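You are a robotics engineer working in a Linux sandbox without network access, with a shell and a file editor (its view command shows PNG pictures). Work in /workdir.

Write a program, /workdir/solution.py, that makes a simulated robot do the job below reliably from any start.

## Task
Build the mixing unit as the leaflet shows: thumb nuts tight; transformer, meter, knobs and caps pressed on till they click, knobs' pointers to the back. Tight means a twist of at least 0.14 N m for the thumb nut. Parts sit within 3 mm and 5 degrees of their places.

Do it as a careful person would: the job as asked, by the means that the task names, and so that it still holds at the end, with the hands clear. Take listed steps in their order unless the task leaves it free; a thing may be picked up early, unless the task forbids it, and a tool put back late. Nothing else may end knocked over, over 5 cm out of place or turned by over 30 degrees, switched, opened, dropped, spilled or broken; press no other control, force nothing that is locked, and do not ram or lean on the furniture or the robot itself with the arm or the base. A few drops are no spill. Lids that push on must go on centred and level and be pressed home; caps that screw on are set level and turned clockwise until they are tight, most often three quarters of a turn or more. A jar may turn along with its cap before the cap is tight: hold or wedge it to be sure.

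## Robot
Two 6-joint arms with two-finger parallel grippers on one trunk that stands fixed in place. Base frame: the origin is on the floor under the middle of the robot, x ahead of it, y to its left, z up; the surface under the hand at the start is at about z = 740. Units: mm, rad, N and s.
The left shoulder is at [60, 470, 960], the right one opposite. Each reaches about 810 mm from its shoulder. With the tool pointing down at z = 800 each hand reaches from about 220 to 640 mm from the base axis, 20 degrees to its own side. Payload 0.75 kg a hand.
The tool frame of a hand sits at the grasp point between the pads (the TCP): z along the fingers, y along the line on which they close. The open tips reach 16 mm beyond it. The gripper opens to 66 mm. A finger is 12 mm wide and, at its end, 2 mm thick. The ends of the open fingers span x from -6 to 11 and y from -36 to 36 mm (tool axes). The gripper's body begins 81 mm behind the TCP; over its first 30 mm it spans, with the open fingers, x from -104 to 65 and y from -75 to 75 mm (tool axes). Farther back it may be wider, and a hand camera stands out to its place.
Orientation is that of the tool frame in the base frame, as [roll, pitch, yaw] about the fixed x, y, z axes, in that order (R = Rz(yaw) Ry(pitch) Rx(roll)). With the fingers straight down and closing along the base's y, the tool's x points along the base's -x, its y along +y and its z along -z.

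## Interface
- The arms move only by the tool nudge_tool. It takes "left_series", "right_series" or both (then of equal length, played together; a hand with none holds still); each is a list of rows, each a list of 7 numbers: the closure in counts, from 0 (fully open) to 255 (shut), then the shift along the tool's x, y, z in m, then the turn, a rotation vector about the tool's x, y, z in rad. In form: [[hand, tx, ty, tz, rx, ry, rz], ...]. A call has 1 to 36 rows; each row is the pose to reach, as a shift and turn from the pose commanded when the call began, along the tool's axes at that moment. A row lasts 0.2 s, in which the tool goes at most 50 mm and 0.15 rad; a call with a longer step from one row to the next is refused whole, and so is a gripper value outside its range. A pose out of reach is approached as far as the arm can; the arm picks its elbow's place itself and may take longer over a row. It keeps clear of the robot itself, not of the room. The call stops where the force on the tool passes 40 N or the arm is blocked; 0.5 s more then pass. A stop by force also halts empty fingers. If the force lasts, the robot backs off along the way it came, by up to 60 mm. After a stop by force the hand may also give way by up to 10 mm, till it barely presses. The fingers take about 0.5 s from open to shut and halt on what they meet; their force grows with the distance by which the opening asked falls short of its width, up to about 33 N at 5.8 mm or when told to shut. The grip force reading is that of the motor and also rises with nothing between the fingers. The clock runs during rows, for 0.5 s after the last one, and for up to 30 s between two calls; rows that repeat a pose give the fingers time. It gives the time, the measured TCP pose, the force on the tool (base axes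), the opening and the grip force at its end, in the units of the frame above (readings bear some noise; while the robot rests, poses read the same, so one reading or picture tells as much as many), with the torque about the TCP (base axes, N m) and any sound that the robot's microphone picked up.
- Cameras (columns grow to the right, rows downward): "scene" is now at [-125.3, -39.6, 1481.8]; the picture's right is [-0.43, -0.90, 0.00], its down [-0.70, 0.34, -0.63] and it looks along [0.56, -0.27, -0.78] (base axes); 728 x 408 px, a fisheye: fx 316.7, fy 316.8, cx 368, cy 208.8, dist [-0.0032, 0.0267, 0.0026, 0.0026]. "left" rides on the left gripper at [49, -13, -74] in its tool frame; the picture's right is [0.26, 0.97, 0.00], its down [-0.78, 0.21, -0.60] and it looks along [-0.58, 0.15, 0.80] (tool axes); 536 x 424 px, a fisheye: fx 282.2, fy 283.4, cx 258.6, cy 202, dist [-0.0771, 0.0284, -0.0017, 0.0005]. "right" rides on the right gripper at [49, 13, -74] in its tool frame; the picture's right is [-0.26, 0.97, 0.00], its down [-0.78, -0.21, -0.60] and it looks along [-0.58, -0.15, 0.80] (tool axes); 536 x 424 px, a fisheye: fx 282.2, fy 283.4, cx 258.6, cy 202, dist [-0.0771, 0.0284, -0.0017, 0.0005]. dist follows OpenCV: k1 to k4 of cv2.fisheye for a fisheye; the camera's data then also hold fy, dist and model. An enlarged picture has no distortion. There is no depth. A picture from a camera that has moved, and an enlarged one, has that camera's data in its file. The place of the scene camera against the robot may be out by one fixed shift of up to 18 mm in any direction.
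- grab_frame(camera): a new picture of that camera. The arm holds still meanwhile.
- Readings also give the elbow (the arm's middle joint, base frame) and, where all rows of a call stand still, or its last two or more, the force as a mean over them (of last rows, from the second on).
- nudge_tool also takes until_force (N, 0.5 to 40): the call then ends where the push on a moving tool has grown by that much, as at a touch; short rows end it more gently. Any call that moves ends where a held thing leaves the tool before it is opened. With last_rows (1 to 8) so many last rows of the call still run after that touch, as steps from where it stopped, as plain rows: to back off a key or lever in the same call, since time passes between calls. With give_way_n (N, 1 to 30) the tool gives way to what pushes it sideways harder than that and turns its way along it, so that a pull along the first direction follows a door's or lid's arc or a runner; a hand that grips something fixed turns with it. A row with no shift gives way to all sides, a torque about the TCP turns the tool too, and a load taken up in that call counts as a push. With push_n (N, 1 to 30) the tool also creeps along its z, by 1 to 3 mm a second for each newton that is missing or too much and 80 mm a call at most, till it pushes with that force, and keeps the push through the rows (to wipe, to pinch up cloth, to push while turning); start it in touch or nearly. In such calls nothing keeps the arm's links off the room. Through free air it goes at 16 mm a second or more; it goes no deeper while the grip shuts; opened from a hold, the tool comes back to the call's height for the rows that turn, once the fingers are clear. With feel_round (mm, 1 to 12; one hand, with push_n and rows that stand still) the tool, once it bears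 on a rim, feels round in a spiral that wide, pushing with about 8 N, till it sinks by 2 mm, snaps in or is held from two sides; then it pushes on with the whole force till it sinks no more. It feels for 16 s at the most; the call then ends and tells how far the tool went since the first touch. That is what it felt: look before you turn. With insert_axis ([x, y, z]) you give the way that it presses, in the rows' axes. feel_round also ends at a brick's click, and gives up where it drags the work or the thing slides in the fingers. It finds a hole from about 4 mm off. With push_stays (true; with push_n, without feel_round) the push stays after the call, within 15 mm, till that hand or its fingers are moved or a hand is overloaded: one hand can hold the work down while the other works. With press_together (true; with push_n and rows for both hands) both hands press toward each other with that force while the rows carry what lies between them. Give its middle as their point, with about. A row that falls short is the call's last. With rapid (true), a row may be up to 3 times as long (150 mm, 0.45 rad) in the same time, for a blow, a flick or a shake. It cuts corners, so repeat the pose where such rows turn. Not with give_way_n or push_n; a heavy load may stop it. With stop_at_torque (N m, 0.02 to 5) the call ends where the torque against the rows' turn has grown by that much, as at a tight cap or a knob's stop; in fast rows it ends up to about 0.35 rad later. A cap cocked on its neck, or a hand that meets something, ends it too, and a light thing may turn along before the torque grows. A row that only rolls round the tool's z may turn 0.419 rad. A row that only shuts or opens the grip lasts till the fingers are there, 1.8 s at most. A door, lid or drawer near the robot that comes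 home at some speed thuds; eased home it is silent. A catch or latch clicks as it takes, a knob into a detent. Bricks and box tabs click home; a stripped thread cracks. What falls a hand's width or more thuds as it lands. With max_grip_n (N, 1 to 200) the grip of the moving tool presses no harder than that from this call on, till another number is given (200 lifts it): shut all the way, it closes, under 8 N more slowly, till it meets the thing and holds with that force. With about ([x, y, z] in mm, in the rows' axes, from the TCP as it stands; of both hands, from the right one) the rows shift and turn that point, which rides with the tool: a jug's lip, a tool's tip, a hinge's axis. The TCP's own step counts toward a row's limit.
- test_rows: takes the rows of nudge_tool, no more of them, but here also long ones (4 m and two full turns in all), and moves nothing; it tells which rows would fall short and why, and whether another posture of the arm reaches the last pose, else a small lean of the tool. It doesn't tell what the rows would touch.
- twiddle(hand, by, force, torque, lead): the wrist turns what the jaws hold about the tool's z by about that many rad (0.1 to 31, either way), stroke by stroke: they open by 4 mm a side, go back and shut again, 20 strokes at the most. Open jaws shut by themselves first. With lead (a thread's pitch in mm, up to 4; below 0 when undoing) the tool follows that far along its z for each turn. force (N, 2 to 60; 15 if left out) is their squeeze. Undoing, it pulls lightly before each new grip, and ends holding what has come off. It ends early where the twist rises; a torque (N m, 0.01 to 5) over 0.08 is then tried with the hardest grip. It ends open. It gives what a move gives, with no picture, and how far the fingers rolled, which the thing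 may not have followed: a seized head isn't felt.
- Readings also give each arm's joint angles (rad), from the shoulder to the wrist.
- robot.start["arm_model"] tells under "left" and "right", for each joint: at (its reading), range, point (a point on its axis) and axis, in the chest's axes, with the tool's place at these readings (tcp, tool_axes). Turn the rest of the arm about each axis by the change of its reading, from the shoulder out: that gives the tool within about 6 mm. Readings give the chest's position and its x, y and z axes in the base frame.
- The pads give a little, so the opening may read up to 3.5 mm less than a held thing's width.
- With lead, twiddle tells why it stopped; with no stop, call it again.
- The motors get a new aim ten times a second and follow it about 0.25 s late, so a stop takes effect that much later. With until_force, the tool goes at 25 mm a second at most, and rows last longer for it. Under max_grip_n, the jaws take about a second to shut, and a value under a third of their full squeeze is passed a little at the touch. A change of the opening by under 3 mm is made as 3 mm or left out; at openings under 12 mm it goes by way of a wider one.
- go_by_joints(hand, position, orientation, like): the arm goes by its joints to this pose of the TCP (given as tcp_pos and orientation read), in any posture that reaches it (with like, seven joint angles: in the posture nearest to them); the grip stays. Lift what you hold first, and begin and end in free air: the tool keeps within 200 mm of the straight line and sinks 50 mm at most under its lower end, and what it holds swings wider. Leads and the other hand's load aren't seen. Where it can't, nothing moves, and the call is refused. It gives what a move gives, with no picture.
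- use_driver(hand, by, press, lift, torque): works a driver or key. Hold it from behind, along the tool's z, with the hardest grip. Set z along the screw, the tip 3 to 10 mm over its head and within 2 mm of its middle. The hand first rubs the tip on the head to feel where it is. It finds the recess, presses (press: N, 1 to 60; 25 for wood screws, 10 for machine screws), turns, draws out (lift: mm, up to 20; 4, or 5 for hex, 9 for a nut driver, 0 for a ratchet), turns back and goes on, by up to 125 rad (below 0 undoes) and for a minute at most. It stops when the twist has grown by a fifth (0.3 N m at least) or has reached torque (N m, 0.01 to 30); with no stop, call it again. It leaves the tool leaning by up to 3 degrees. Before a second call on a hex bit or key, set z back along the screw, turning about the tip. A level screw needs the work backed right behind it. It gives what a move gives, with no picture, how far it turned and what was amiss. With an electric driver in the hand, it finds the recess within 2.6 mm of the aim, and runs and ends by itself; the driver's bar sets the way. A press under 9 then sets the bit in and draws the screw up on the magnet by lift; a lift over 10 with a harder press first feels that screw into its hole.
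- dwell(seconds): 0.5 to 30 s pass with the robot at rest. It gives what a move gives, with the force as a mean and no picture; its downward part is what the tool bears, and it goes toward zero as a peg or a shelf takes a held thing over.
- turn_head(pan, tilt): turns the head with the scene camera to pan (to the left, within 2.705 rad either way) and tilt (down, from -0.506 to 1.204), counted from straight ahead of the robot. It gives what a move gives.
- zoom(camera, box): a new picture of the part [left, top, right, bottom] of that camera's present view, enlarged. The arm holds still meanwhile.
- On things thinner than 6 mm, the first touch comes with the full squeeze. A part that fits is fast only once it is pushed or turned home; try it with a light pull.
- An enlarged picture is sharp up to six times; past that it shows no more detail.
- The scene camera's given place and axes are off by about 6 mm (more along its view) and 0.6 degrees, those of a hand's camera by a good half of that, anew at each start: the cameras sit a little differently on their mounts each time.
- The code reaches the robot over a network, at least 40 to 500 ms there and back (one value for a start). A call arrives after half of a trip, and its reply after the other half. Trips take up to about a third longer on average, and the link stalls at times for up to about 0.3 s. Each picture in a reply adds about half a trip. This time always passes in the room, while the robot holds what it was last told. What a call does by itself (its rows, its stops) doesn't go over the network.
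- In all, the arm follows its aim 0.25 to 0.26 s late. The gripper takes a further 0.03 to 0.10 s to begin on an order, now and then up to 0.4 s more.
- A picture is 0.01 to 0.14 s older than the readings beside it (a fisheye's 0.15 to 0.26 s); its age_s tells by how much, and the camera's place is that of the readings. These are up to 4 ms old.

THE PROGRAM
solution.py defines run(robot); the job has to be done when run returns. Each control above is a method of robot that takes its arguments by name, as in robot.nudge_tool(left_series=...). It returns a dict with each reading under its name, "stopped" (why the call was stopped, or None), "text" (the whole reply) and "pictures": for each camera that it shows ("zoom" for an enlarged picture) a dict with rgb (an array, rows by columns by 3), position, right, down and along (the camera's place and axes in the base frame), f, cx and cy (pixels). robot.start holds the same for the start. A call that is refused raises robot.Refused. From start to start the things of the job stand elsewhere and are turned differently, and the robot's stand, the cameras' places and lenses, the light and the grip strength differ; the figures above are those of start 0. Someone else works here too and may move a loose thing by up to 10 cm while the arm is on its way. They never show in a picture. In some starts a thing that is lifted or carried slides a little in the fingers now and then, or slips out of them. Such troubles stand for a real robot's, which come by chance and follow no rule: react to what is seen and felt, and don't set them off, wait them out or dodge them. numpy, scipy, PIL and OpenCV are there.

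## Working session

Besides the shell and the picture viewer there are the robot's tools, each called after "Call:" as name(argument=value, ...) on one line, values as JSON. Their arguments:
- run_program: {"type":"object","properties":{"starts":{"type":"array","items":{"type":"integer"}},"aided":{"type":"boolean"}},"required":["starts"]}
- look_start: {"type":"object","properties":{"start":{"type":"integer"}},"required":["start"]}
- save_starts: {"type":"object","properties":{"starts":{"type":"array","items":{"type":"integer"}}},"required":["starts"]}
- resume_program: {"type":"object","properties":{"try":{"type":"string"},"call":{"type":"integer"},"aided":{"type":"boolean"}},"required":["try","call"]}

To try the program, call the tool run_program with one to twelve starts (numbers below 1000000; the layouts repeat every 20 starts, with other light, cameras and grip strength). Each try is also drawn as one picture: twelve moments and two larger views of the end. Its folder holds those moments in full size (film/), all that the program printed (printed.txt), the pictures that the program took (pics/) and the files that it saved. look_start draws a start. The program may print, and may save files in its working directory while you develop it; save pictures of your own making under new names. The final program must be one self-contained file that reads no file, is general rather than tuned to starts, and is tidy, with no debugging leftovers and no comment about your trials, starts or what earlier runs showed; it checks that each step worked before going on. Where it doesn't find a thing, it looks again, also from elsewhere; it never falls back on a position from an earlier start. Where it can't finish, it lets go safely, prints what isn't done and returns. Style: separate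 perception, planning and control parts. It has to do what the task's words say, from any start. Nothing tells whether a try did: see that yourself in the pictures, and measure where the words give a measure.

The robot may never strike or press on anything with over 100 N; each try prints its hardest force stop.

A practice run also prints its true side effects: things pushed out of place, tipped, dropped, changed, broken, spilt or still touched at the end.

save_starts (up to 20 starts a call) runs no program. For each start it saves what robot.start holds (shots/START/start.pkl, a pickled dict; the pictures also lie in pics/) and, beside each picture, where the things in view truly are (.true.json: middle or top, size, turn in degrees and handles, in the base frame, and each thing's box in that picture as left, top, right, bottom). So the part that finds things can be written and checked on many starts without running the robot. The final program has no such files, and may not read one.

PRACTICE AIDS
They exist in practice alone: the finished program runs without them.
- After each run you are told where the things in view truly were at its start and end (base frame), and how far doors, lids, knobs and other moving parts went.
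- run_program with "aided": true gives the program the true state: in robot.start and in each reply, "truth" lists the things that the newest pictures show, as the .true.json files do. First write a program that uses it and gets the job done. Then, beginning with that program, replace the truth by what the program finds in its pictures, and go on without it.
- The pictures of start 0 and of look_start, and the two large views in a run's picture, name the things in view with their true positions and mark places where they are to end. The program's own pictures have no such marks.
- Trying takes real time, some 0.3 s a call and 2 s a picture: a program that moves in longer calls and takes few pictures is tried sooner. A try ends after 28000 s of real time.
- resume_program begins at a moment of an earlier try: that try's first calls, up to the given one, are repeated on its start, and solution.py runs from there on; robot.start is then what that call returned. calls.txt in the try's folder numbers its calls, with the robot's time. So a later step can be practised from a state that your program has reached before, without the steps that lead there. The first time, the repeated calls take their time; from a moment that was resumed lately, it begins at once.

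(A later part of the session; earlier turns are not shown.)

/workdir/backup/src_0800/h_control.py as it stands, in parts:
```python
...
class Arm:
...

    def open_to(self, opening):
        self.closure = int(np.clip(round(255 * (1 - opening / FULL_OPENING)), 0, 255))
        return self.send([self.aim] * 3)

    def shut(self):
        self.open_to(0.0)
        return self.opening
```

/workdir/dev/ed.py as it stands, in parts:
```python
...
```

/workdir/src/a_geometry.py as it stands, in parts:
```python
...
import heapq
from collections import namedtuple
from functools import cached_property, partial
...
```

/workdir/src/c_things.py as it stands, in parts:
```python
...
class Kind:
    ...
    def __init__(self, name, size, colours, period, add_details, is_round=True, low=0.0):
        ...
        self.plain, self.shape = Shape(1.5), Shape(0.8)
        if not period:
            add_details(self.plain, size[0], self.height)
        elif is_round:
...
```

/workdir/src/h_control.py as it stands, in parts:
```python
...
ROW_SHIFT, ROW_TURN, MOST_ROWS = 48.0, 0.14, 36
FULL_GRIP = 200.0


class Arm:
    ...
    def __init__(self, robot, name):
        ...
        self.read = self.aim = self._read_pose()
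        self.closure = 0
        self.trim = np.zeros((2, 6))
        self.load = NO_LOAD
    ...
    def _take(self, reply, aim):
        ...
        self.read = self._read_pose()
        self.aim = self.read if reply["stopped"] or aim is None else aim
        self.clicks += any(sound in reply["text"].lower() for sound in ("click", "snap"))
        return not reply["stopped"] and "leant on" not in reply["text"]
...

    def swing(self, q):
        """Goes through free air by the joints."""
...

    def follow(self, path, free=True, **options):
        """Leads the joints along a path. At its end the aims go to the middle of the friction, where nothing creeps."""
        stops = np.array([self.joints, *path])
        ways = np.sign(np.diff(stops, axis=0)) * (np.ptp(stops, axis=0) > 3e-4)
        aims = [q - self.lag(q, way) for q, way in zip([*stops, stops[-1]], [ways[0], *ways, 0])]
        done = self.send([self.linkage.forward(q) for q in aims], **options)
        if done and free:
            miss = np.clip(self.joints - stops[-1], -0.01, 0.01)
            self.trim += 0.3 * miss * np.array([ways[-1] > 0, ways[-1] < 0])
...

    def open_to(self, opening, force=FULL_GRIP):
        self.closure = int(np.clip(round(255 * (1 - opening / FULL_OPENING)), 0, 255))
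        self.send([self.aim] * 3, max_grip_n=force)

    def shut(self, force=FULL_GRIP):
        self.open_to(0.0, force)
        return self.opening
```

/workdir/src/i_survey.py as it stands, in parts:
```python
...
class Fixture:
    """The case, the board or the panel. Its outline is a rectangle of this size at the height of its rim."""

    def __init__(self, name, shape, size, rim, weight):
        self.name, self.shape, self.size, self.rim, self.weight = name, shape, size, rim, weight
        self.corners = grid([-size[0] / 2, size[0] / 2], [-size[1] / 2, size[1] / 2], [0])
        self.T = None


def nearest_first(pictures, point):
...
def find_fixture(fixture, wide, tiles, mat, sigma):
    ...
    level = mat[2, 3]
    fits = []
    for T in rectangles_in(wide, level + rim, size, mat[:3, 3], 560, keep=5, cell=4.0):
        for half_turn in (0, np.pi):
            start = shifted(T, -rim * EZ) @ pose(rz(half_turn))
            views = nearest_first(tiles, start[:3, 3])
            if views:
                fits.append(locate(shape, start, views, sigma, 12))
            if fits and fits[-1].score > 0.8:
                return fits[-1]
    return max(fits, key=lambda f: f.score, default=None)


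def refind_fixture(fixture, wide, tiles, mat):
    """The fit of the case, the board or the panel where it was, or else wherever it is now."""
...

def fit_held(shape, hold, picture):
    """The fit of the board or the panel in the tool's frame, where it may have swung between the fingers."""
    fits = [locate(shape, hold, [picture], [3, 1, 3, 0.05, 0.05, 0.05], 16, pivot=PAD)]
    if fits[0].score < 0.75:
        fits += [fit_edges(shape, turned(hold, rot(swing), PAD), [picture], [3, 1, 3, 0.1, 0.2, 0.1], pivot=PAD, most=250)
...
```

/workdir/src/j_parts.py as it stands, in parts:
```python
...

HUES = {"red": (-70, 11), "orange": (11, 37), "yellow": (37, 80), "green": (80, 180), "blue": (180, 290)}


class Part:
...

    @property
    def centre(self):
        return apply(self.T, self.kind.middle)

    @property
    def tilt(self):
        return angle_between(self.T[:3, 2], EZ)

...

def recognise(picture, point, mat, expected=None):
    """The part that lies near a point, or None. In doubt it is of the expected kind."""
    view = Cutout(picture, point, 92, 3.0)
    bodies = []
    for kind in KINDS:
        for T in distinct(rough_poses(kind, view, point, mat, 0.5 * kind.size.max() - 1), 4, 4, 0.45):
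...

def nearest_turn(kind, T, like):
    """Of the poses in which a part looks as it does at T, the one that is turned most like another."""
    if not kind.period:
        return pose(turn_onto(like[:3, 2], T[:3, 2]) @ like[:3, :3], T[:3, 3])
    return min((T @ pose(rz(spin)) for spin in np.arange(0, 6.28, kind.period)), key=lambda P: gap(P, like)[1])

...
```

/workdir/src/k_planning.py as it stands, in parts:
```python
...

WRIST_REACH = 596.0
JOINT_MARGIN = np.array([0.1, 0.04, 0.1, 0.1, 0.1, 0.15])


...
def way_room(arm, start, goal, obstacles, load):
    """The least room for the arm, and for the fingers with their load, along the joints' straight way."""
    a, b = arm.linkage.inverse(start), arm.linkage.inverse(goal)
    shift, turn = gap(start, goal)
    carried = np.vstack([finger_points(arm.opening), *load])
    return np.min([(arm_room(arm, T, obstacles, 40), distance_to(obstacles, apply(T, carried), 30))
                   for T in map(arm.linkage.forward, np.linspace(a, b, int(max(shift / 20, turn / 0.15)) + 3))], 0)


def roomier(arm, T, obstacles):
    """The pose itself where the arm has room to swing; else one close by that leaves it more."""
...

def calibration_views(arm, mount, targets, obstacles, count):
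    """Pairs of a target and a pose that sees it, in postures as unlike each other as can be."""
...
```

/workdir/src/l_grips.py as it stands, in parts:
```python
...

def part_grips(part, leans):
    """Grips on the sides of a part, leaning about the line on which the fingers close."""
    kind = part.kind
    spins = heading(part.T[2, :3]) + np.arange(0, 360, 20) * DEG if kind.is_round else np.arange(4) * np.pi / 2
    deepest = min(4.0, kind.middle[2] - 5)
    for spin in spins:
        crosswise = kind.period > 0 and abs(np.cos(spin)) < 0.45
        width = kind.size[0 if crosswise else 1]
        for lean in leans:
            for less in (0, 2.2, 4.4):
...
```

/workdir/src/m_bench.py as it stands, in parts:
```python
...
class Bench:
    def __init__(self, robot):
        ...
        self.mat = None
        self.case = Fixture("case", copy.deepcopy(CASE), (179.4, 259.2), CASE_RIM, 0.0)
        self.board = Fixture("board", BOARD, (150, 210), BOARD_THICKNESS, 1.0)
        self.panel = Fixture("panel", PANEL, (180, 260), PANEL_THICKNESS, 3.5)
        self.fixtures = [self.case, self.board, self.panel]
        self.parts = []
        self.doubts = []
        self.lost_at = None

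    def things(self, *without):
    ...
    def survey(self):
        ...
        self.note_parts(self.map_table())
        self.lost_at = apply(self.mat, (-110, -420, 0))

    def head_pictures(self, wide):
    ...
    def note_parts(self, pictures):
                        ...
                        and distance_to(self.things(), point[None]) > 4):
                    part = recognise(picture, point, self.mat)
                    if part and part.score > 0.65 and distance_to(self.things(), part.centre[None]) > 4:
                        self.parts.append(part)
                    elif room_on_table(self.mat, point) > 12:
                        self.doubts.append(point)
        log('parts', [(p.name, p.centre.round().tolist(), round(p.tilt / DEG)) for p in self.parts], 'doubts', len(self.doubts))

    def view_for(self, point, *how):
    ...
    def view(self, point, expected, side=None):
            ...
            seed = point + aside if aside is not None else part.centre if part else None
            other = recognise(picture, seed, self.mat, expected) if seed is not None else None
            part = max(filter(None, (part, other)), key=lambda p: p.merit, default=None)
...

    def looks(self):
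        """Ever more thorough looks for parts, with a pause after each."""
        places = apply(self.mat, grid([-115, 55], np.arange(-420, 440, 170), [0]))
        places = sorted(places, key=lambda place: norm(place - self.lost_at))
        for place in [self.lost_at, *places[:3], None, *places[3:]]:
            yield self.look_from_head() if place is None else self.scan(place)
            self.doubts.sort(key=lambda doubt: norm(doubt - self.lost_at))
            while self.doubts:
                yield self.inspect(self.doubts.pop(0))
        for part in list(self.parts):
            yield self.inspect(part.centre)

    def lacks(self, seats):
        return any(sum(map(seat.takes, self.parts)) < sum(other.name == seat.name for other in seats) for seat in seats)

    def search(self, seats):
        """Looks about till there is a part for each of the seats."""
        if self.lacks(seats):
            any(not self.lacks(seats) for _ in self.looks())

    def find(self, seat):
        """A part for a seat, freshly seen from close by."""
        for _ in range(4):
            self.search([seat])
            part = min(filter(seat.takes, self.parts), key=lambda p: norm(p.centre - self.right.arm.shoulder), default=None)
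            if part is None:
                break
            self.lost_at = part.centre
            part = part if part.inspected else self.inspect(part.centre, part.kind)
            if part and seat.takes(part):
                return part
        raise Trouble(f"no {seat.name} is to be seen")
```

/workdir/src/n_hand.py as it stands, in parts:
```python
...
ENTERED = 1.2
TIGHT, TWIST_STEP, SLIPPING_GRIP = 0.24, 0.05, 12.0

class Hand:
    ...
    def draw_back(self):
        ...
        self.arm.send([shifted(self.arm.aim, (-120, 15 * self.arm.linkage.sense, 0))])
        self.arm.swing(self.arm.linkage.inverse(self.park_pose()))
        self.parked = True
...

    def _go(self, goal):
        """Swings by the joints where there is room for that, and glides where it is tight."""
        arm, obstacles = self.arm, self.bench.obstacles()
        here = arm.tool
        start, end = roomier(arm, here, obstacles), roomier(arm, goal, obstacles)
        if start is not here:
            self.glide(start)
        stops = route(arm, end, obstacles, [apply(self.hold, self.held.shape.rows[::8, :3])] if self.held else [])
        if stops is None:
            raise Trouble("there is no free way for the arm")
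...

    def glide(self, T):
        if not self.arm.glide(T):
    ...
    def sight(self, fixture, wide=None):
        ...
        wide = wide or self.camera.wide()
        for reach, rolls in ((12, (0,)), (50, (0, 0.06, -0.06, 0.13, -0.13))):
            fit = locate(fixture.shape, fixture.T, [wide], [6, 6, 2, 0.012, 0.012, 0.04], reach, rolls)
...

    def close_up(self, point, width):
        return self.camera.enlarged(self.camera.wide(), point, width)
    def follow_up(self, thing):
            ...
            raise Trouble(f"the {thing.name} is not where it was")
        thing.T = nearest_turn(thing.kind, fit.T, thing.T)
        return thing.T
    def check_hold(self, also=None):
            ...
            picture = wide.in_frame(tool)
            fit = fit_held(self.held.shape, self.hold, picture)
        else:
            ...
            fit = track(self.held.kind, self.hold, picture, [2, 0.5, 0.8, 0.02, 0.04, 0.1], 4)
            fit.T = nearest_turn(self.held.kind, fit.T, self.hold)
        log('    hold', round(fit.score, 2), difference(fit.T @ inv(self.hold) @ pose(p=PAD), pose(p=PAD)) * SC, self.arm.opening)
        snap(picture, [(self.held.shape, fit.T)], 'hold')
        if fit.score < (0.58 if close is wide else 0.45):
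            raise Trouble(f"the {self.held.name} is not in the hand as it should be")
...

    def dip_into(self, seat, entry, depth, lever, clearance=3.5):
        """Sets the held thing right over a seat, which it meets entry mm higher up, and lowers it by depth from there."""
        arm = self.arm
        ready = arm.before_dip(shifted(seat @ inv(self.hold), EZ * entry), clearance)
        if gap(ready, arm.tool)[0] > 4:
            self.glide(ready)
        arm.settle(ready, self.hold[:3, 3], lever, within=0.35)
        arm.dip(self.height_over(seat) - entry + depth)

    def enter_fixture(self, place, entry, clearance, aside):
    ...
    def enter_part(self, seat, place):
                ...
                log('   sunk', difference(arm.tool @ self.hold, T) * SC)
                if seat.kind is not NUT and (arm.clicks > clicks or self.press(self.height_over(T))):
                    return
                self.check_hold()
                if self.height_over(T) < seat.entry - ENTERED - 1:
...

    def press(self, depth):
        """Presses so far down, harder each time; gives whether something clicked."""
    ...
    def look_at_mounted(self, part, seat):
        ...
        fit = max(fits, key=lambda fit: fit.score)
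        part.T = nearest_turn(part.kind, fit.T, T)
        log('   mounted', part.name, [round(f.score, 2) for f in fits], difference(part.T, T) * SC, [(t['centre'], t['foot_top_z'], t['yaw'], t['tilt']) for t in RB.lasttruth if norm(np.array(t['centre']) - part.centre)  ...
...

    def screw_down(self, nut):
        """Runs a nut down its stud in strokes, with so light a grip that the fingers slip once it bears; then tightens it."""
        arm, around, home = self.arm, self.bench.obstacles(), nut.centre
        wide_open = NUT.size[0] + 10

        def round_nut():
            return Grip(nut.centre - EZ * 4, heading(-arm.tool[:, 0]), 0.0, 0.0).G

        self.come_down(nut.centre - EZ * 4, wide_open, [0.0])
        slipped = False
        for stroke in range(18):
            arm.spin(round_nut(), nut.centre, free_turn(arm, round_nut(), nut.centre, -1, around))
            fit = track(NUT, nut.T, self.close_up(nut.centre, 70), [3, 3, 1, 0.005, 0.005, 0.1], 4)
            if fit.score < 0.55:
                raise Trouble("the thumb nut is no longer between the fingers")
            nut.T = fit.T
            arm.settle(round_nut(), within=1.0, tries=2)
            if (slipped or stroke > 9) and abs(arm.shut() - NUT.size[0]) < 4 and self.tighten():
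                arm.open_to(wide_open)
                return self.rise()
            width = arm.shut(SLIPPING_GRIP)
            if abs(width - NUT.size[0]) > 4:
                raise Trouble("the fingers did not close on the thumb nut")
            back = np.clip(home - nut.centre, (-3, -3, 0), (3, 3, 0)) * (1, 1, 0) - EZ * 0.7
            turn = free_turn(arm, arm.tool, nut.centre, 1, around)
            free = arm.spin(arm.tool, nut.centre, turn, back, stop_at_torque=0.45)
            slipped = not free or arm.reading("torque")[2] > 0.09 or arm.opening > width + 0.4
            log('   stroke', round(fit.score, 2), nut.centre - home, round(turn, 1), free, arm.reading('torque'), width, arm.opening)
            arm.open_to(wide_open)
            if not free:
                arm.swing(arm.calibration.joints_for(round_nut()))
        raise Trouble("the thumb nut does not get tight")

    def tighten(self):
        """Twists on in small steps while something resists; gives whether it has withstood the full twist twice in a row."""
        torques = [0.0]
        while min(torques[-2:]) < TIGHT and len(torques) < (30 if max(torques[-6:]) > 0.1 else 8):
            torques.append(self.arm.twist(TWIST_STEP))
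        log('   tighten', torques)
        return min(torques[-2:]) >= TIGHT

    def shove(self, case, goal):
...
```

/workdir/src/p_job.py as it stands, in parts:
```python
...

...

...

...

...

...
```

```bash
cd /workdir; grep -v "settle\|sight\|hold" runs/030_start106/out.txt | grep "stroke\|torque grew\|tighten\|TROUBLE\|twist" | cut -c1-200 | sed 's/the commanded.*//' | tail -24; sed -n 2285,2320p runs/030_start106/solution.py
```

```text
[694 217s]    stroke 0.88 [-0.12 -0.97 -0.83] 2.59 5.5 True [-0.12, -0.09, 0.04] 20.7
[702 227s]    stroke 0.9 [-0.19 -0.51 -1.58] 1.84 5.5 True [0.02, 0.05, -0.03] 20.5
[712 252s]    stroke 0.92 [-0.49 -0.34 -2.42] 1.0 5.5 True [-0.18, 0.04, -0.03] 19.6
[720 263s]    >> nudge_tool stopped in row 5 (right hand): the torque grew by the amount asked; 
[720 263s]    stroke 0.88 [-0.21  0.62 -2.69] 0.72 5.5 False [0.15, 0.01, 0.04] 19.6
[731 288s]    tighten [0.0, 0.02, -0.02, 0.02, 0.03, 0.0, 0.05, 0.05, 0.0, 0.03, 0.04, 0.02]
[741 318s]    stroke 0.89 [-0.32  0.79 -3.07] 0.34 5.4 True [-0.06, 0.26, 0.01] 19.6
[750 330s]    >> nudge_tool stopped in row 5 (right hand): the torque grew by the amount asked; 
[750 330s]    stroke 0.86 [-0.06  1.3  -3.7 ] -0.29 5.5 False [-0.12, 0.09, -0.02] 19.6
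[761 358s]    tighten [0.0, 0.02, 0.0, 0.0, 0.01, 0.0, 0.04, 0.06, 0.08, 0.08, 0.07, 0.04]
[772 389s]    stroke 0.9 [ 0.09  1.4  -4.03] -0.61 5.6 True [-0.06, -0.07, -0.02] 19.6
[782 419s]    stroke 0.85 [-0.15  1.52 -4.43] -1.02 5.6 True [-0.14, 0.26, 0.05] 19.6
[791 430s]    >> nudge_tool stopped in row 5 (right hand): the torque grew by the amount asked; 
[791 430s]    stroke 0.86 [-0.    2.3  -5.14] -1.73 5.5 False [-0.01, 0.04, -0.02] 19.6
[802 456s]    tighten [0.0, 0.0, 0.02, 0.02, 0.06, 0.02, 0.01, 0.04, 0.07, 0.08, 0.08, 0.03]
[812 466s]    >> nudge_tool stopped in row 4 (right hand): the torque grew by the amount asked; 
[812 466s]    stroke 0.85 [ 0.17  2.64 -4.93] -1.51 5.5 False [0.07, 0.06, -0.02] 19.6
[823 492s]    tighten [0.0, -0.01, 0.03, 0.0, 0.03, 0.03, 0.06, 0.05, 0.07, 0.06, 0.05, 0.05]
[833 505s]    >> nudge_tool stopped in row 12 (right hand): the torque grew by the amount asked; 
[833 505s]    stroke 0.87 [-0.2   3.36 -5.53] -2.11 5.5 False [0.11, -0.07, -0.04] 19.6
[844 530s]    tighten [0.0, 0.0, 0.03, 0.03, 0.1, 0.1, 0.12, 0.12, 0.15, 0.15, 0.2, 0.22]
[854 540s]    >> nudge_tool stopped in row 5 (right hand): the torque grew by the amount asked; 
[854 540s]    stroke 0.82 [-0.25  3.52 -5.46] -2.05 5.5 False [-0.05, 0.11, -0.2] 19.6
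[858 548s]    tighten [0.0, 0.15, 0.22, 0.26, 0.3]

        def round_nut():
            return Grip(nut.centre - EZ * 4, heading(-arm.tool[:, 0]), 0.0, 0.0).G

        for _ in range(14):
            arm.spin(round_nut(), nut.centre, free_turn(arm, round_nut(), nut.centre, -1, around))
            fit = track(NUT, nut.T, self.close_up(nut.centre, 70), [3, 3, 1, 0.005, 0.005, 0.1], 4)
            if fit.score < 0.55:
                raise Trouble("the thumb nut is no longer between the fingers")
            nut.T = fit.T
            arm.settle(round_nut(), within=1.0, tries=2)
            if abs(arm.shut() - NUT.size[0]) > 4:
                raise Trouble("the fingers did not close on the thumb nut")
            is_low = nut.T[2, 3] < level + 1.4
            turn = free_turn(arm, arm.tool, nut.centre, 1, around)
            back = np.clip(home - nut.centre, (-3, -3, 0), (3, 3, 0)) - EZ * 1.5
            free = arm.spin(arm.tool, nut.centre, turn, 0.16 if is_low else 0.38, back, stop_at_torque=0.12)
            log('   stroke', round(fit.score, 2), nut.centre - home, round(nut.T[2, 3] - level, 2), round(turn, 1), free, arm.reading('torque'), arm.opening)
            is_tight = not free and self.tighten(free_turn(arm, arm.tool, nut.centre, 1, around))
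            arm.open_to(NUT.size[0] + 10)
            if is_tight:
                return
            if not free:
                arm.swing(arm.calibration.joints_for(round_nut()))
        raise Trouble("the thumb nut does not get tight")

    def tighten(self, room):
        """Twists on in small steps; gives whether the nut has withstood the full twist twice in a row."""
        torques = [0.0]
        while min(torques[-2:]) < TIGHT and len(torques) * TWIST_STEP < min(room + 0.2, 0.6):
            torques.append(self.arm.twist(TWIST_STEP))
        log('   tighten', torques)
        return min(torques[-2:]) >= TIGHT

    def shove(self, case, distance):
        """Slides the case along its length, with the open fingers inside its front wall or against it."""
```

```bash
cd /workdir/dev; cat > r4.py <<'E'
exec(open('/workdir/dev/lib.py').read())
run='034_start140'
j=load(run+'/s16.ck'); b=j.bench; h=b.right; arm=h.arm
w,z=close(h,run,1397,50)
p=recognise(z,np.array([405,-801.7,750.]),b.mat,CAP); print(p.name,p.centre,p.T[:3,:3],apply(inv(b.mat),p.centre))
print([(q.name,q.centre.round().tolist()) for q in b.parts])
b.parts.append(p); ob=b.obstacles()
rows=[]
for g in part_grips(p,TURNING_LEANS):
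    T=p.T@g.coming; c=awkwardness(arm,T[None])[0]
    if np.isfinite(c):
        poses=[shifted(T,way_up(T)*hh) for hh in (0,12,HOVER)]
        rows.append((round(c+g.cost,2),round(g.yaw/DEG),lean(T),round(min(joint_room(arm,P) for P in poses),2),[round(min(finger_room(P,g.width+8,[o],9) for P in poses),1) for o in (ob[0],(p.shape,p.T))],round(min(arm_room(arm,P,ob) for P in poses))))
for r in sorted(rows,key=lambda r:-min(r[4]))[:10]: print(r)
cv2.imwrite('/tmp/r62.png',overlay(z,[(p.shape,p.T)]))
E
python3 r4.py
```

```text
green fader cap [ 404.96 -801.69  750.42] [[-0.24 -0.96  0.11]
 [ 0.9  -0.27 -0.35]
 [ 0.37  0.01  0.93]] [ -39.79 -453.93    2.37]
[('blue fader cap', [284.0, -590.0, 756.0]), ('meter', [465.0, -781.0, 761.0]), ('meter', [298.0, 26.0, 766.0])]
(np.float64(1.39), 0, 34, np.float64(-0.04), [np.float64(5.1), np.float64(4.0)], 30)
(np.float64(1.71), 0, 34, np.float64(-0.04), [np.float64(7.0), np.float64(4.0)], 30)
(np.float64(2.61), 0, 34, np.float64(-0.05), [np.float64(8.8), np.float64(4.0)], 30)
(np.float64(0.53), 0, 22, np.float64(0.19), [np.float64(5.9), np.float64(4.0)], 30)
(np.float64(0.82), 0, 22, np.float64(0.19), [np.float64(7.8), np.float64(4.0)], 30)
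(np.float64(1.7), 0, 22, np.float64(0.19), [9, np.float64(4.0)], 30)
(np.float64(0.28), 0, 10, np.float64(0.26), [np.float64(6.3), np.float64(4.0)], 30)
(np.float64(0.57), 0, 10, np.float64(0.26), [np.float64(7.2), np.float64(4.0)], 30)
(np.float64(1.44), 0, 10, np.float64(0.26), [np.float64(8.5), np.float64(4.0)], 30)
(np.float64(0.21), 0, 2, np.float64(0.36), [np.float64(5.8), np.float64(4.0)], 30)
```

View /tmp/r62.png

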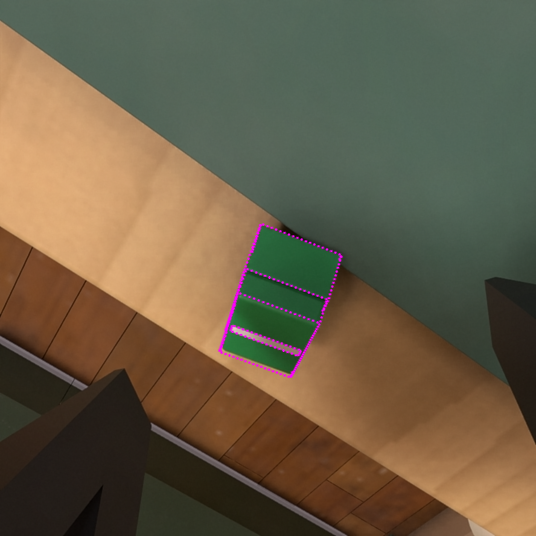

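```bash
cd /workdir/dev; grep "^\[139[0-9].*parts" ../runs/034_start140/out.txt | tail -1 | cut -c1-500; cat >> r4.py <<'E'
seat=CAP_SEATS[2]
print(j.plan_fit(p,seat,UPRIGHT_LEANS)); print(next(iter(j.relays(p,p.T)),None))
b.parts=[q for q in b.parts if q.kind is not METER]
print(j.plan_fit(p,seat,UPRIGHT_LEANS))
E
python3 r4.py | tail -n +16 | cut -c1-150
```

```text
[1395 2051s] parts [('blue fader cap', [284.0, -590.0, 756.0], 0), ('meter', [465.0, -781.0, 761.0], 91), ('meter', [298.0, 26.0, 766.0], 96), ('meter', [381.0, -787.0, 763.0], 58), ('green fader cap', [404.0, -801.0, 750.0], 24)] doubts 1
       [   0.01,   -1.  ,    0.  , -336.09],
       [   0.  ,    0.  ,    1.  ,  796.5 ],
       [   0.  ,    0.  ,    0.  ,    1.  ]]))
Plan(cost=np.float64(0.3838488211315816), hand='right', grip=<__main__.Grip object at 0x7f500514a1d0>, goal=array([[  -0.81,   -0.59,    0.  ,  389.98
       [   0.59,   -0.81,    0.  , -757.68],
       [   0.  ,    0.  ,    1.  ,  748.05],
       [   0.  ,    0.  ,    0.  ,    1.  ]]))
Plan(cost=np.float64(0.20274492009344602), hand='right', grip=<__main__.Grip object at 0x7f5005139050>, goal=array([[  -1.  ,   -0.01,    0.  ,  397.8
       [   0.01,   -1.  ,    0.  , -336.09],
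       [   0.  ,    0.  ,    1.  ,  796.5 ],
       [   0.  ,    0.  ,    0.  ,    1.  ]]))
```

```bash
cd /workdir; cat > /tmp/edit3.py <<'E'
exec(open('/workdir/dev/ed.py').read())
# ---- arm
sub('h_control','''        self.closure = 0
''','''        self.aim_is_known = False
        self.closure = 0
''')
sub('h_control','''        self.aim = self.read if reply["stopped"] or aim is None else aim
''','''        self.aim = self.read if reply["stopped"] else aim
        self.aim_is_known &= not reply["stopped"]
''')
between('h_control','    def swing(','    def follow(','''    def set_aim_anew(self):
        """Rows count from the aim, which a stop leaves unknown. A move by the joints, to where they are, sets it."""
        q = self.joints
        aim = self.linkage.forward(q - self.lag(q, 0))
        with suppress(self.robot.Refused):
            reply = self.robot.go_by_joints(hand=self.name, position=aim[:3, 3].tolist(), like=np.insert(q, 2, 0).tolist(),
                                            orientation=Rotation.from_matrix(aim[:3, :3]).as_euler("xyz").tolist())
            self.aim_is_known = True
            self._take(reply, aim)

    def swing(self, stops):
        """Goes through free air, by the joints' straight way from one stop to the next; gives whether it got there."""
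        path = [self.joints]
        for q in stops:
            poses = [self.linkage.forward(between) for between in np.linspace(path[-1], q, 9)]
            shift, turn = np.sum([gap(a, b) for a, b in zip(poses, poses[1:])], 0)
            rows = max(shift / 55, turn / 0.22) + min(max(shift / 10, turn / 0.05), 3)
            path += list(path[-1] + np.outer(1 - np.cos(np.linspace(0, np.pi, int(rows) + 2)[1:]), q - path[-1]) / 2)
        return self.follow(path[1:], free=False, rapid=True) and gap(self.read, poses[-1])[0] < 20

''')
sub('h_control','''        stops = np.array([self.joints, *path])
''','''        if not self.aim_is_known:
            self.set_aim_anew()
        stops = np.array([self.joints, *path])
''')
sub('h_control','''        if done and free:
''','''        if done and free and self.aim_is_known:
''')
# ---- routes
between('k_planning','def roomier','def calibration_views','''def raised(arm, T, height):
    """A pose lifted to a height, and drawn towards the shoulder as far as the arm needs that."""
    T = shifted(T, EZ * max(height - T[2, 3], 0))
    inward = unit((arm.shoulder - T[:3, 3]) * (1, 1, 0))
    return next((P for P in (shifted(T, inward * d) for d in range(0, 50, 8)) if joint_room(arm, P) > 0), T)


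def way_out(arm, T, height, obstacles, load):
    """Poses that lead up from T, to this height at least, and away from the walls, till there is room to swing."""
    for level in (height, T[2, 3] + 30, CRUISE_HEIGHT):
        P = raised(arm, T, max(level, height))
        if way_room(arm, P, P, obstacles, load).min() > CRUISE_ROOM + 4:
            return [P]
    aside = (shifted(P, rz(towards) @ (36, 0, 15)) for towards in np.arange(8) * np.pi / 4)
    return [P, max((Q for Q in aside if joint_room(arm, Q) > 0), default=P,
                   key=lambda Q: min(arm_room(arm, Q, obstacles, 60), finger_room(Q, arm.opening, obstacles, 60)))]


def route(arm, goal, obstacles, load=()):
    """Poses that lead from where the arm is up into free air, across, and down to the goal; or None."""
    ends = (arm.tool, goal)
    near = [drawn_in(arm, bearing(arm, T[:3, 3]), 270, 960) for T in ends]
    middle = drawn_in(arm, arm.linkage.sense * 50 * DEG, 400, 950)
    best = (0.55, None)
    for height, stops in [(0, []), (CRUISE_HEIGHT, []), (CRUISE_HEIGHT + 40, []),
                          *((CRUISE_HEIGHT, stops) for stops in ([middle], near[:1], near[1:], near))]:
        up, down = (way_out(arm, T, height, obstacles, load) for T in ends)
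        across = [up[-1], *stops, down[-1]]
        needed = np.clip(0.85 * np.min([way_room(arm, T, T, obstacles, load) for T in (up[-1], down[-1])], 0), 3, CRUISE_ROOM)
        share = np.min([way_room(arm, a, b, obstacles, load) / needed for a, b in zip(across, across[1:])])
        if share > best[0]:
            best = (share, [*up, *stops, *down[::-1], goal])
        if share >= 1:
            break
    return best[1]


''')
sub('k_planning','WRIST_REACH = 596.0\n','WRIST_REACH = 596.0\nCRUISE_HEIGHT, CRUISE_ROOM = 890.0, 24.0\n')
sub('k_planning','''distance_to(obstacles, apply(T, carried), 30))
                   for T in map(arm.linkage.forward, np.linspace(a, b, int(max(shift / 20, turn / 0.15)) + 3))], 0)''','''distance_to(obstacles, apply(T, carried), 40))
                   for T in map(arm.calibration.true_pose, np.linspace(a, b, int(np.ceil(max(shift / 15, turn / 0.12))) + 1))], 0)''')
sub('k_planning','''    a, b = arm.linkage.inverse(start), arm.linkage.inverse(goal)
    shift, turn = gap(start, goal)
''','''    a, b = arm.calibration.joints_for(start), arm.calibration.joints_for(goal)
    shift, turn = gap(start, goal)[0], np.abs(b - a).max()
''')
between('n_hand','    def _go(','    def glide(','''    def _go(self, goal):
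        load = [apply(self.hold, self.held.shape.rows[::8, :3])] if self.held else []
        stops = route(self.arm, goal, self.bench.obstacles(), load)
        if stops is None:
            raise Trouble("there is no free way for the arm")
        if not self.arm.swing([self.arm.calibration.joints_for(T) for T in stops]):
            raise Trouble("the arm was stopped on its way")

''')
sub('n_hand','self.arm.swing(self.arm.linkage.inverse(self.park_pose()))','self.arm.swing([self.arm.linkage.inverse(self.park_pose())])')
# ---- shove
between('n_hand','''        sense = np.sign((inv(case.T) @ goal)''','        self.travel(case.T @ shifted(P','''        sense = np.sign((inv(case.T) @ goal)[0, 3])
        around = self.bench.obstacles()
        P = next((P for P in shoving_poses(case.shape, sense)
                  if all(can_reach_in(arm, T @ P, FULL_OPENING, obstacles)
                         for T, obstacles in ((case.T, around), (goal, around[:2])))), None)
        if P is None:
            raise Trouble("the case is out of reach")
''')
sub('n_hand','"""Slides the case along its length to a pose, with the open fingers against its front wall or its back rim."""','"""Slides the case along its length to a pose, with the open fingers against one of its walls."""')
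sub('l_grips','def part_grips(','''def shoving_poses(shape, sense):
    """Poses of the open fingers 12 mm short of the front or back wall, first those that don't wedge on its rim."""
    pulls = [(-87, -11), (-87, 0), (90, -11), (90, 0), (90, 12), (90, 24), (90, 36)]
    for wall, lean in [(-90, 20), (-90, 30), (-90, 10)] if sense > 0 else pulls:
        poses = (Grip(np.array([wall - sense * back, 0, 32]), 0.0, lean * DEG, 0.0).G for back in range(12, 50))
        yield from islice((P for P in poses if finger_room(P, FULL_OPENING, [(shape, np.eye(4))]) > 11), 1)


def part_grips(''')
# ---- fixtures' scores
sub('i_survey','''    """The case, the board or the panel. Its outline is a rectangle of this size at the height of its rim."""

    def __init__(self, name, shape, size, rim, weight):
        self.name, self.shape, self.size, self.rim, self.weight = name, shape, size, rim, weight
''','''    """The case, the board or the panel.

    Its outline is a rectangle of this size at the height of its rim. A fit of it with the sure score needs no second look.
    """

    def __init__(self, name, shape, size, rim, weight, sure):
        self.name, self.shape, self.size, self.rim, self.weight, self.sure = name, shape, size, rim, weight, sure
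''')
sub('m_bench','CASE_RIM, 0.0)','CASE_RIM, 0.0, 0.72)'); sub('m_bench','BOARD_THICKNESS, 1.0)','BOARD_THICKNESS, 1.0, 0.62)'); sub('m_bench','PANEL_THICKNESS, 3.5)','PANEL_THICKNESS, 3.5, 0.78)')
sub('i_survey','def fit_held(shape, hold, picture):','def fit_held(fixture, hold, picture):')
sub('i_survey','''    fits = [locate(shape, hold, [picture], [3, 1, 3, 0.05, 0.05, 0.05], 16, pivot=PAD)]
    if fits[0].score < 0.75:''','''    shape = fixture.shape
    fits = [locate(shape, hold, [picture], [3, 1, 3, 0.05, 0.05, 0.05], 16, pivot=PAD)]
    if fits[0].score < fixture.sure:''')
sub('n_hand','fit_held(self.held.shape,','fit_held(self.held,')
sub('n_hand','if fit.score < (0.58 if close is wide else 0.45):','if fit.score < (self.held.sure - 0.15 if close is wide else 0.45):')
between('n_hand','        for reach, rolls in ((12, (0,)), (50','    def close_up(','''        fits = []
        for reach, rolls in ((12, (0,)), (50, (0, 0.06, -0.06, 0.13, -0.13))):
            if not fits or fits[0].score < fixture.sure:
                fits.append(locate(fixture.shape, fixture.T, [wide], [6, 6, 2, 0.012, 0.012, 0.04], reach, rolls))
        fit = max(fits, key=lambda fit: fit.score)
        log('    sight', fixture.name, [round(f.score, 2) for f in fits], fit.count, difference(fit.T, fixture.T) * SC)
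        snap(wide, [(fixture.shape, fit.T)], 'sight')
        if fit.score < max(fixture.sure - 0.09, 0.6) or fit.count < 60:
            raise Trouble(f"the {fixture.name} is not where it was")
        fixture.T = laid_flat(fit.T)
        return fit.T

''')
# ---- spin of round parts
sub('j_parts','''    @property
    def is_sure(''','''    @property
    def period(self):
        """The turn about its axis that makes no odds; that is any turn for a round part that lies on its side."""
        return 0 if self.kind.is_round and self.tilt > STEEP else self.kind.period

    @property
    def is_sure(''')
sub('j_parts','''"blue": (180, 290)}
''','''"blue": (180, 290)}
STEEP = 50 * DEG
''')
sub('p_job','if part.tilt > 50 * DEG:','if part.tilt > STEEP:')
sub('j_parts','def nearest_turn(kind, T, like):','def nearest_turn(period, T, like):')
sub('j_parts','    if not kind.period:\n        return pose(turn_onto(like','    if not period:\n        return pose(turn_onto(like')
sub('j_parts','for spin in np.arange(0, 6.28, kind.period)), key=lambda P: gap(P, like)[1])','for spin in np.arange(0, 6.28, period)), key=lambda P: gap(P, like)[1])')
sub('n_hand','nearest_turn(thing.kind,','nearest_turn(thing.period,'); sub('n_hand','nearest_turn(self.held.kind,','nearest_turn(self.held.period,'); sub('n_hand','nearest_turn(part.kind,','nearest_turn(part.kind.period,')
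sub('l_grips','''    """Grips on the sides of a part, leaning about the line on which the fingers close."""
    kind = part.kind
    spins = heading(part.T[2, :3]) + np.arange(0, 360, 20) * DEG if kind.is_round else np.arange(4) * np.pi / 2
''','''    """Grips on the sides of a part, leaning about the line on which the fingers close.

    A knob has twenty flats, and a corner at its pointer. Held by the corners it would turn in the fingers.
    """
    kind = part.kind
    first = 9 * DEG if part.period else heading(part.T[2, :3])
    spins = first + np.arange(0, 360, 18) * DEG if kind.is_round else np.arange(4) * np.pi / 2
''')
# ---- dips, pointer check
sub('n_hand','''        arm.dip(self.height_over(seat) - entry + depth)
''','''        arm.dip(self.height_over(seat) - entry - 1.2)
        withheld = np.clip(self.height_over(seat) - entry - 1.2, 0, 3)
        log('      withheld', round(self.height_over(seat) - entry - 1.2, 2), difference(arm.tool @ self.hold, seat)[:2])
        arm.dip(self.height_over(seat) - entry + depth + withheld)
''')
sub('n_hand','def dip_into(self, seat, entry, depth, lever, clearance=3.5):','def dip_into(self, seat, entry, depth, lever, clearance=4.5):')
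sub('n_hand','''"""Sets the held thing right over a seat, which it meets entry mm higher up, and lowers it by depth from there."""''','''"""Sets the held thing right over a seat, which it meets entry mm higher up, and lowers it by depth from there.

        A first dip through free air shows how much of a dip the shoulder's friction withholds.
        """''')
sub('p_job','PEG_TOP - BOARD_LEVEL, 3.5,','PEG_TOP - BOARD_LEVEL, 4.5,')
sub('n_hand','''                if seat.kind is not NUT and (arm.clicks > clicks or self.press(self.height_over(T))):
                    return
''','''                if seat.kind in (KNOB, MASTER) and arm.clicks == clicks:
                    self.turn_pointer(T)
                if seat.kind is not NUT and (arm.clicks > clicks or self.press(self.height_over(T))):
                    return
''')
sub('n_hand','''    def press(self, depth):''','''    def turn_pointer(self, seat):
        """Turns the held knob on its shaft till it points as its seat does."""
        for _ in range(3):
            self.check_hold()
            knob = self.arm.tool @ self.hold
            off = rotvec(knob @ inv(seat))[2]
            log('   pointer', round(off / DEG, 1))
            if abs(off) < 2 * DEG:
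                break
            self.arm.spin(self.arm.tool, knob[:3, 3], off)

    def press(self, depth):''')
# ---- nuts
between('n_hand','    def screw_down(','    def shove(','''    def screw_down(self, nut):
        """Runs a nut down its stud in strokes till it bears, and tightens it."""
        arm, around, home = self.arm, self.bench.obstacles(), nut.centre
        wide_open = NUT.size[0] + 10

        def round_nut():
            return Grip(nut.centre - EZ * 4, heading(-arm.tool[:, 0]), 0.0, 0.0).G

        self.come_down(nut.centre - EZ * 4, wide_open, [0.0])
        bears, limit = False, BEARING_TORQUE
        for stroke in range(20):
            arm.spin(round_nut(), nut.centre, free_turn(arm, round_nut(), nut.centre, -1, around))
            fit = track(NUT, nut.T, self.close_up(nut.centre, 70), [3, 3, 1, 0.005, 0.005, 0.1], 6)
            if fit.score < 0.55:
                raise Trouble("the thumb nut is no longer between the fingers")
            nut.T = fit.T
            arm.settle(round_nut(), within=0.8, tries=3)
            if abs(arm.shut() - NUT.size[0]) > 4:
                raise Trouble("the fingers did not close on the thumb nut")
            if bears and self.tighten():
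                arm.open_to(wide_open)
                return self.rise()
            back = np.clip(home - nut.centre, (-3, -3, 0), (3, 3, 0)) * (1, 1, 0) - EZ * 0.7
            turn = free_turn(arm, arm.tool, nut.centre, 1, around)
            bears = not arm.spin(arm.tool, nut.centre, turn, back, stop_at_torque=limit) or stroke > 9
            log('   stroke', round(fit.score, 2), nut.centre - home, round(turn, 1), bears, arm.reading('torque'), arm.opening, round(arm.joints[5], 1))
            if arm.opening < NUT.size[0] - 6:
                raise Trouble("the fingers have slipped off the thumb nut")
            limit = min(limit + 0.015 * bears, 0.2)
            arm.open_to(wide_open)
        raise Trouble("the thumb nut does not get tight")

    def tighten(self):
        """Twists on in small steps while something resists; gives whether it has withstood the full twist twice in a row.

        The fingers pass on that much only just after the nut's flats, so they may have to slip on to the next.
        """
        torques = [0.0]
        while min(torques[-2:]) < TIGHT and len(torques) < (24 if max(torques) > 0.11 else 8):
            torques.append(self.arm.twist(TWIST_STEP))
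        log('   tighten', torques)
        return min(torques[-2:]) >= TIGHT

''')
sub('n_hand','TIGHT, TWIST_STEP, SLIPPING_GRIP = 0.24, 0.05, 12.0','BEARING_TORQUE, TIGHT, TWIST_STEP = 0.15, 0.23, 0.05')
sub('h_control','''    def open_to(self, opening, force=FULL_GRIP):''','''    def open_to(self, opening):''')
sub('h_control','[self.aim] * 3, max_grip_n=force)','[self.aim] * 3)')
sub('h_control','''    def shut(self, force=FULL_GRIP):
        self.open_to(0.0, force)''','''    def shut(self):
        self.open_to(0.0)''')
sub('h_control','FULL_GRIP = 200.0\n','')
sub('p_job','if self.standing(seat) > 2.0:','if self.standing(seat) > 3.6:')
sub('p_job','TRIES = 5','TRIES = 6')
# ---- junk and search
sub('j_parts','def recognise(picture, point, mat, expected=None):','def recognise(picture, point, mat, kinds, expected=None):')
sub('j_parts','"""The part that lies near a point, or None.','"""The part of one of these kinds that lies near a point, or None.')
sub('j_parts','''    bodies = []
    for kind in KINDS:''','''    bodies = []
    for kind in kinds:''')
sub('j_parts','''    parts = []
    for kind in KINDS:''','''    parts = []
    for kind in kinds:''')
sub('m_bench','recognise(picture, point, self.mat)','recognise(picture, point, self.mat, self.kinds)')
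sub('m_bench','recognise(picture, seed, self.mat, expected)','recognise(picture, seed, self.mat, self.kinds, expected)')
sub('m_bench','''        self.doubts = []
        self.lost_at = None
''','''        self.open_seats = BOARD_SEATS + NUT_SEATS + KNOB_SEATS + CAP_SEATS
        self.doubts, self.blanks = [], []
        self.lost_at = None

    @property
    def kinds(self):
        """The kinds of the parts that are still loose."""
        return [kind for kind in KINDS if any(seat.kind is kind for seat in self.open_seats)]
''')
sub('m_bench','''        self.lost_at = apply(self.mat, (-110, -420, 0))
''','')
sub('m_bench','''                    elif room_on_table(self.mat, point) > 12:''','''                    elif room_on_table(self.mat, point) > 12 and all(norm(point - d) > 12 for d in self.doubts + self.blanks):''')
sub('m_bench','''            self.parts.append(part)
        return part
''','''            self.parts.append(part)
        else:
            self.blanks.append(point)
        return part
''')
between('m_bench','    def looks(','    def find(','''    def looks(self):
        """Ever more thorough looks for parts, with a pause after each: round where one was lost, or from the corners in."""
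        places = apply(self.mat, grid([-115, 55], np.arange(-420, 440, 170), [0]))
        if self.lost_at is None:
            places = sorted(places, key=lambda place: -norm(place - apply(self.mat, (150, 30, 0))))
        else:
            places = [self.lost_at, *sorted(places, key=lambda place: norm(place - self.lost_at))]
            self.blanks = [blank for blank in self.blanks if norm(blank - self.lost_at) > 110]
        for place in [*places[:2], None, *places[2:]]:
            yield self.look_from_head() if place is None else self.scan(place)
            self.doubts.sort(key=lambda doubt: norm(doubt - places[0]))
            while self.doubts and place is not places[0]:
                yield self.inspect(self.doubts.pop(0))
        self.blanks = []
        for part in list(self.parts):
            yield self.inspect(part.centre)

    def search(self, seat):
        """Looks about till a part for a seat is known."""
        for _ in chain([None], self.looks()):
            if any(map(seat.takes, self.parts)):
                break
        self.lost_at = None

''')
between('m_bench','    def find(',None,'''    def find(self, seat):
        """A part for a seat, freshly seen from close by."""
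        for _ in range(4):
            self.search(seat)
            known = min(filter(seat.takes, self.parts), key=lambda p: norm(p.centre - self.right.arm.shoulder), default=None)
            if known is None:
                break
            part = known if known.inspected else self.inspect(known.centre, known.kind)
            if part and seat.takes(part):
                return part
            self.lost_at = known.centre
        raise Trouble(f"no {seat.name} is to be seen")

    def inspect_neighbours(self, part):
        """Has a close look at what lies in the way of the fingers round a part; gives whether there was any such."""
        neighbours = [p for p in self.parts if not p.inspected and p is not part and norm(p.centre - part.centre) < 60]
        for neighbour in neighbours:
            self.inspect(neighbour.centre, neighbour.kind)
        return bool(neighbours)
''')
sub('p_job','''            plan = self.plan_relay(part)
            log(''','''            if self.bench.inspect_neighbours(part):
                continue
            plan = self.plan_relay(part)
            log(''')
sub('p_job','for moves in range(6):','for moves in range(7):')
sub('p_job','''        self.bench.parts.remove(part)
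        self.case.shape.add(part.shape''','''        self.bench.parts.remove(part)
        self.bench.open_seats.remove(seat)
        self.case.shape.add(part.shape''')
# ---- board
between('p_job','    def bring_board_near','    def lower_into_case','''    def bring_board_near(self, cost):
        """Has the left hand set the board down where the right hand takes it at less than this cost, if it can."""
        bench, board = self.bench, self.bench.board
        options = []
        for shift in grid([0, -15, -30, -45], [-30, -45, -60, -85], [0]):
            T = shifted(board.T, bench.mat[:3, :3] @ shift)
            if distance_to(bench.things(board), footprint(board, T)) > 8:
                first, second = self.plan_move(bench.left, board, board_grips("left"), board.T, T), self.plan_board(T)
                if first and second and second.cost < cost:
                    options.append((0.5 * first.cost + second.cost, first))
        if options:
            plan = min(options, key=lambda option: option[0])[1]
            log('near', plan.goal[:2, 3] - board.T[:2, 3], angle_between(plan.grip.G[:3, 2], -EZ) / DEG)
            bench.left.take(board, plan.grip)
            bench.left.put_down(plan.goal)

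''')
sub('p_job','''        if not self.plan_board(board.T):
            self.bring_board_near()
        plan = self.plan_board(board.T)
''','''        plan = self.plan_board(board.T)
        if not plan or plan.cost > 1.7:
            self.bring_board_near(plan.cost - 0.3 if plan else np.inf)
            plan = self.plan_board(board.T)
''')
E
python3 /tmp/edit3.py; head -22 src/a_geometry.py; sed -i 's/^from collections import namedtuple/from collections import namedtuple\nfrom contextlib import suppress/' src/a_geometry.py; python3 dev/names.py; sed -n 60,96p src/f_kinematics.py
```

```text
import copy
import heapq
from collections import namedtuple
from functools import cached_property, partial
from itertools import chain, islice

import cv2
import numpy as np
from scipy.spatial import ConvexHull
from scipy.spatial.transform import Rotation

# =====================================================================================
# Geometry. Lengths are in mm, angles in rad, poses are 4 x 4 matrices.
# =====================================================================================

EX, EY, EZ = np.eye(3)
DEG = np.pi / 180


def pose(R=np.eye(3), p=(0, 0, 0)):
    T = np.eye(4)
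    T[:3, :3] = R
undefined set()
unused {'truth', 'resumed', 'traceback', 'plain', 'io', 'sys', 'GAIN_X', 'dump', 'run'}
unused methods ['on_level', 'persistent_id', 'persistent_load']
class Calibration:
    """The errors between an arm's readings and the truth: of its foot, its joints, its sag and its hand."""

    SPREAD = np.r_[[8, 8, 5], [0.01] * 3, [0.01, 0.015, 0.015, 0.03, 0.04, 0.04],
                   [1e-6, 0.001, 0.002, 0.01, 0.01, 1e-6], [3, 3, 2], [0.03] * 3]

    def __init__(self, linkage):
        self.linkage = linkage
        self.errors = np.zeros(len(self.SPREAD))

    def true_pose(self, q, errors=None):
        foot, offsets, sag, hand = (self.errors if errors is None else errors).reshape(4, 6)
        T = self.linkage.forward(q + offsets + sag * self.linkage.weight_levers(q)) @ pose(rot(hand[3:]), hand[:3])
        return shifted(turned(T, rot(foot[3:]), self.linkage.shoulder), foot[:3])

    def joints_for(self, T):
        read = T
        for _ in range(3):
            q = self.linkage.inverse(read)
            read = self.linkage.forward(q) @ inv(self.true_pose(q)) @ T
        return self.linkage.inverse(read)

    def learn(self, sightings, camera_in_tool):
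        """Fits the errors to pairs of joint angles and true camera poses; gives each pair's misfit in mm."""
        def misfits(errors):
            return np.array([difference(self.true_pose(q, errors) @ camera_in_tool, camera)
                             for q, camera in sightings]) * (1, 1, 1, 250, 250, 250)

        for scale in (np.inf, 10, 4, 2):
            r = misfits(self.errors)
            J = np.stack([(misfits(self.errors + d) - r).ravel() * 1e3 for d in np.diag(self.SPREAD) * 1e-3], 1)
            w = np.repeat(4 / (1 + (r ** 2).sum(1) / scale ** 2), 6)
            self.errors -= self.SPREAD * np.linalg.solve(J.T @ (J * w[:, None]) + np.eye(J.shape[1]),
                                                         J.T @ (w * r.ravel()) + self.errors / self.SPREAD)
        return np.linalg.norm(misfits(self.errors), axis=1)
```

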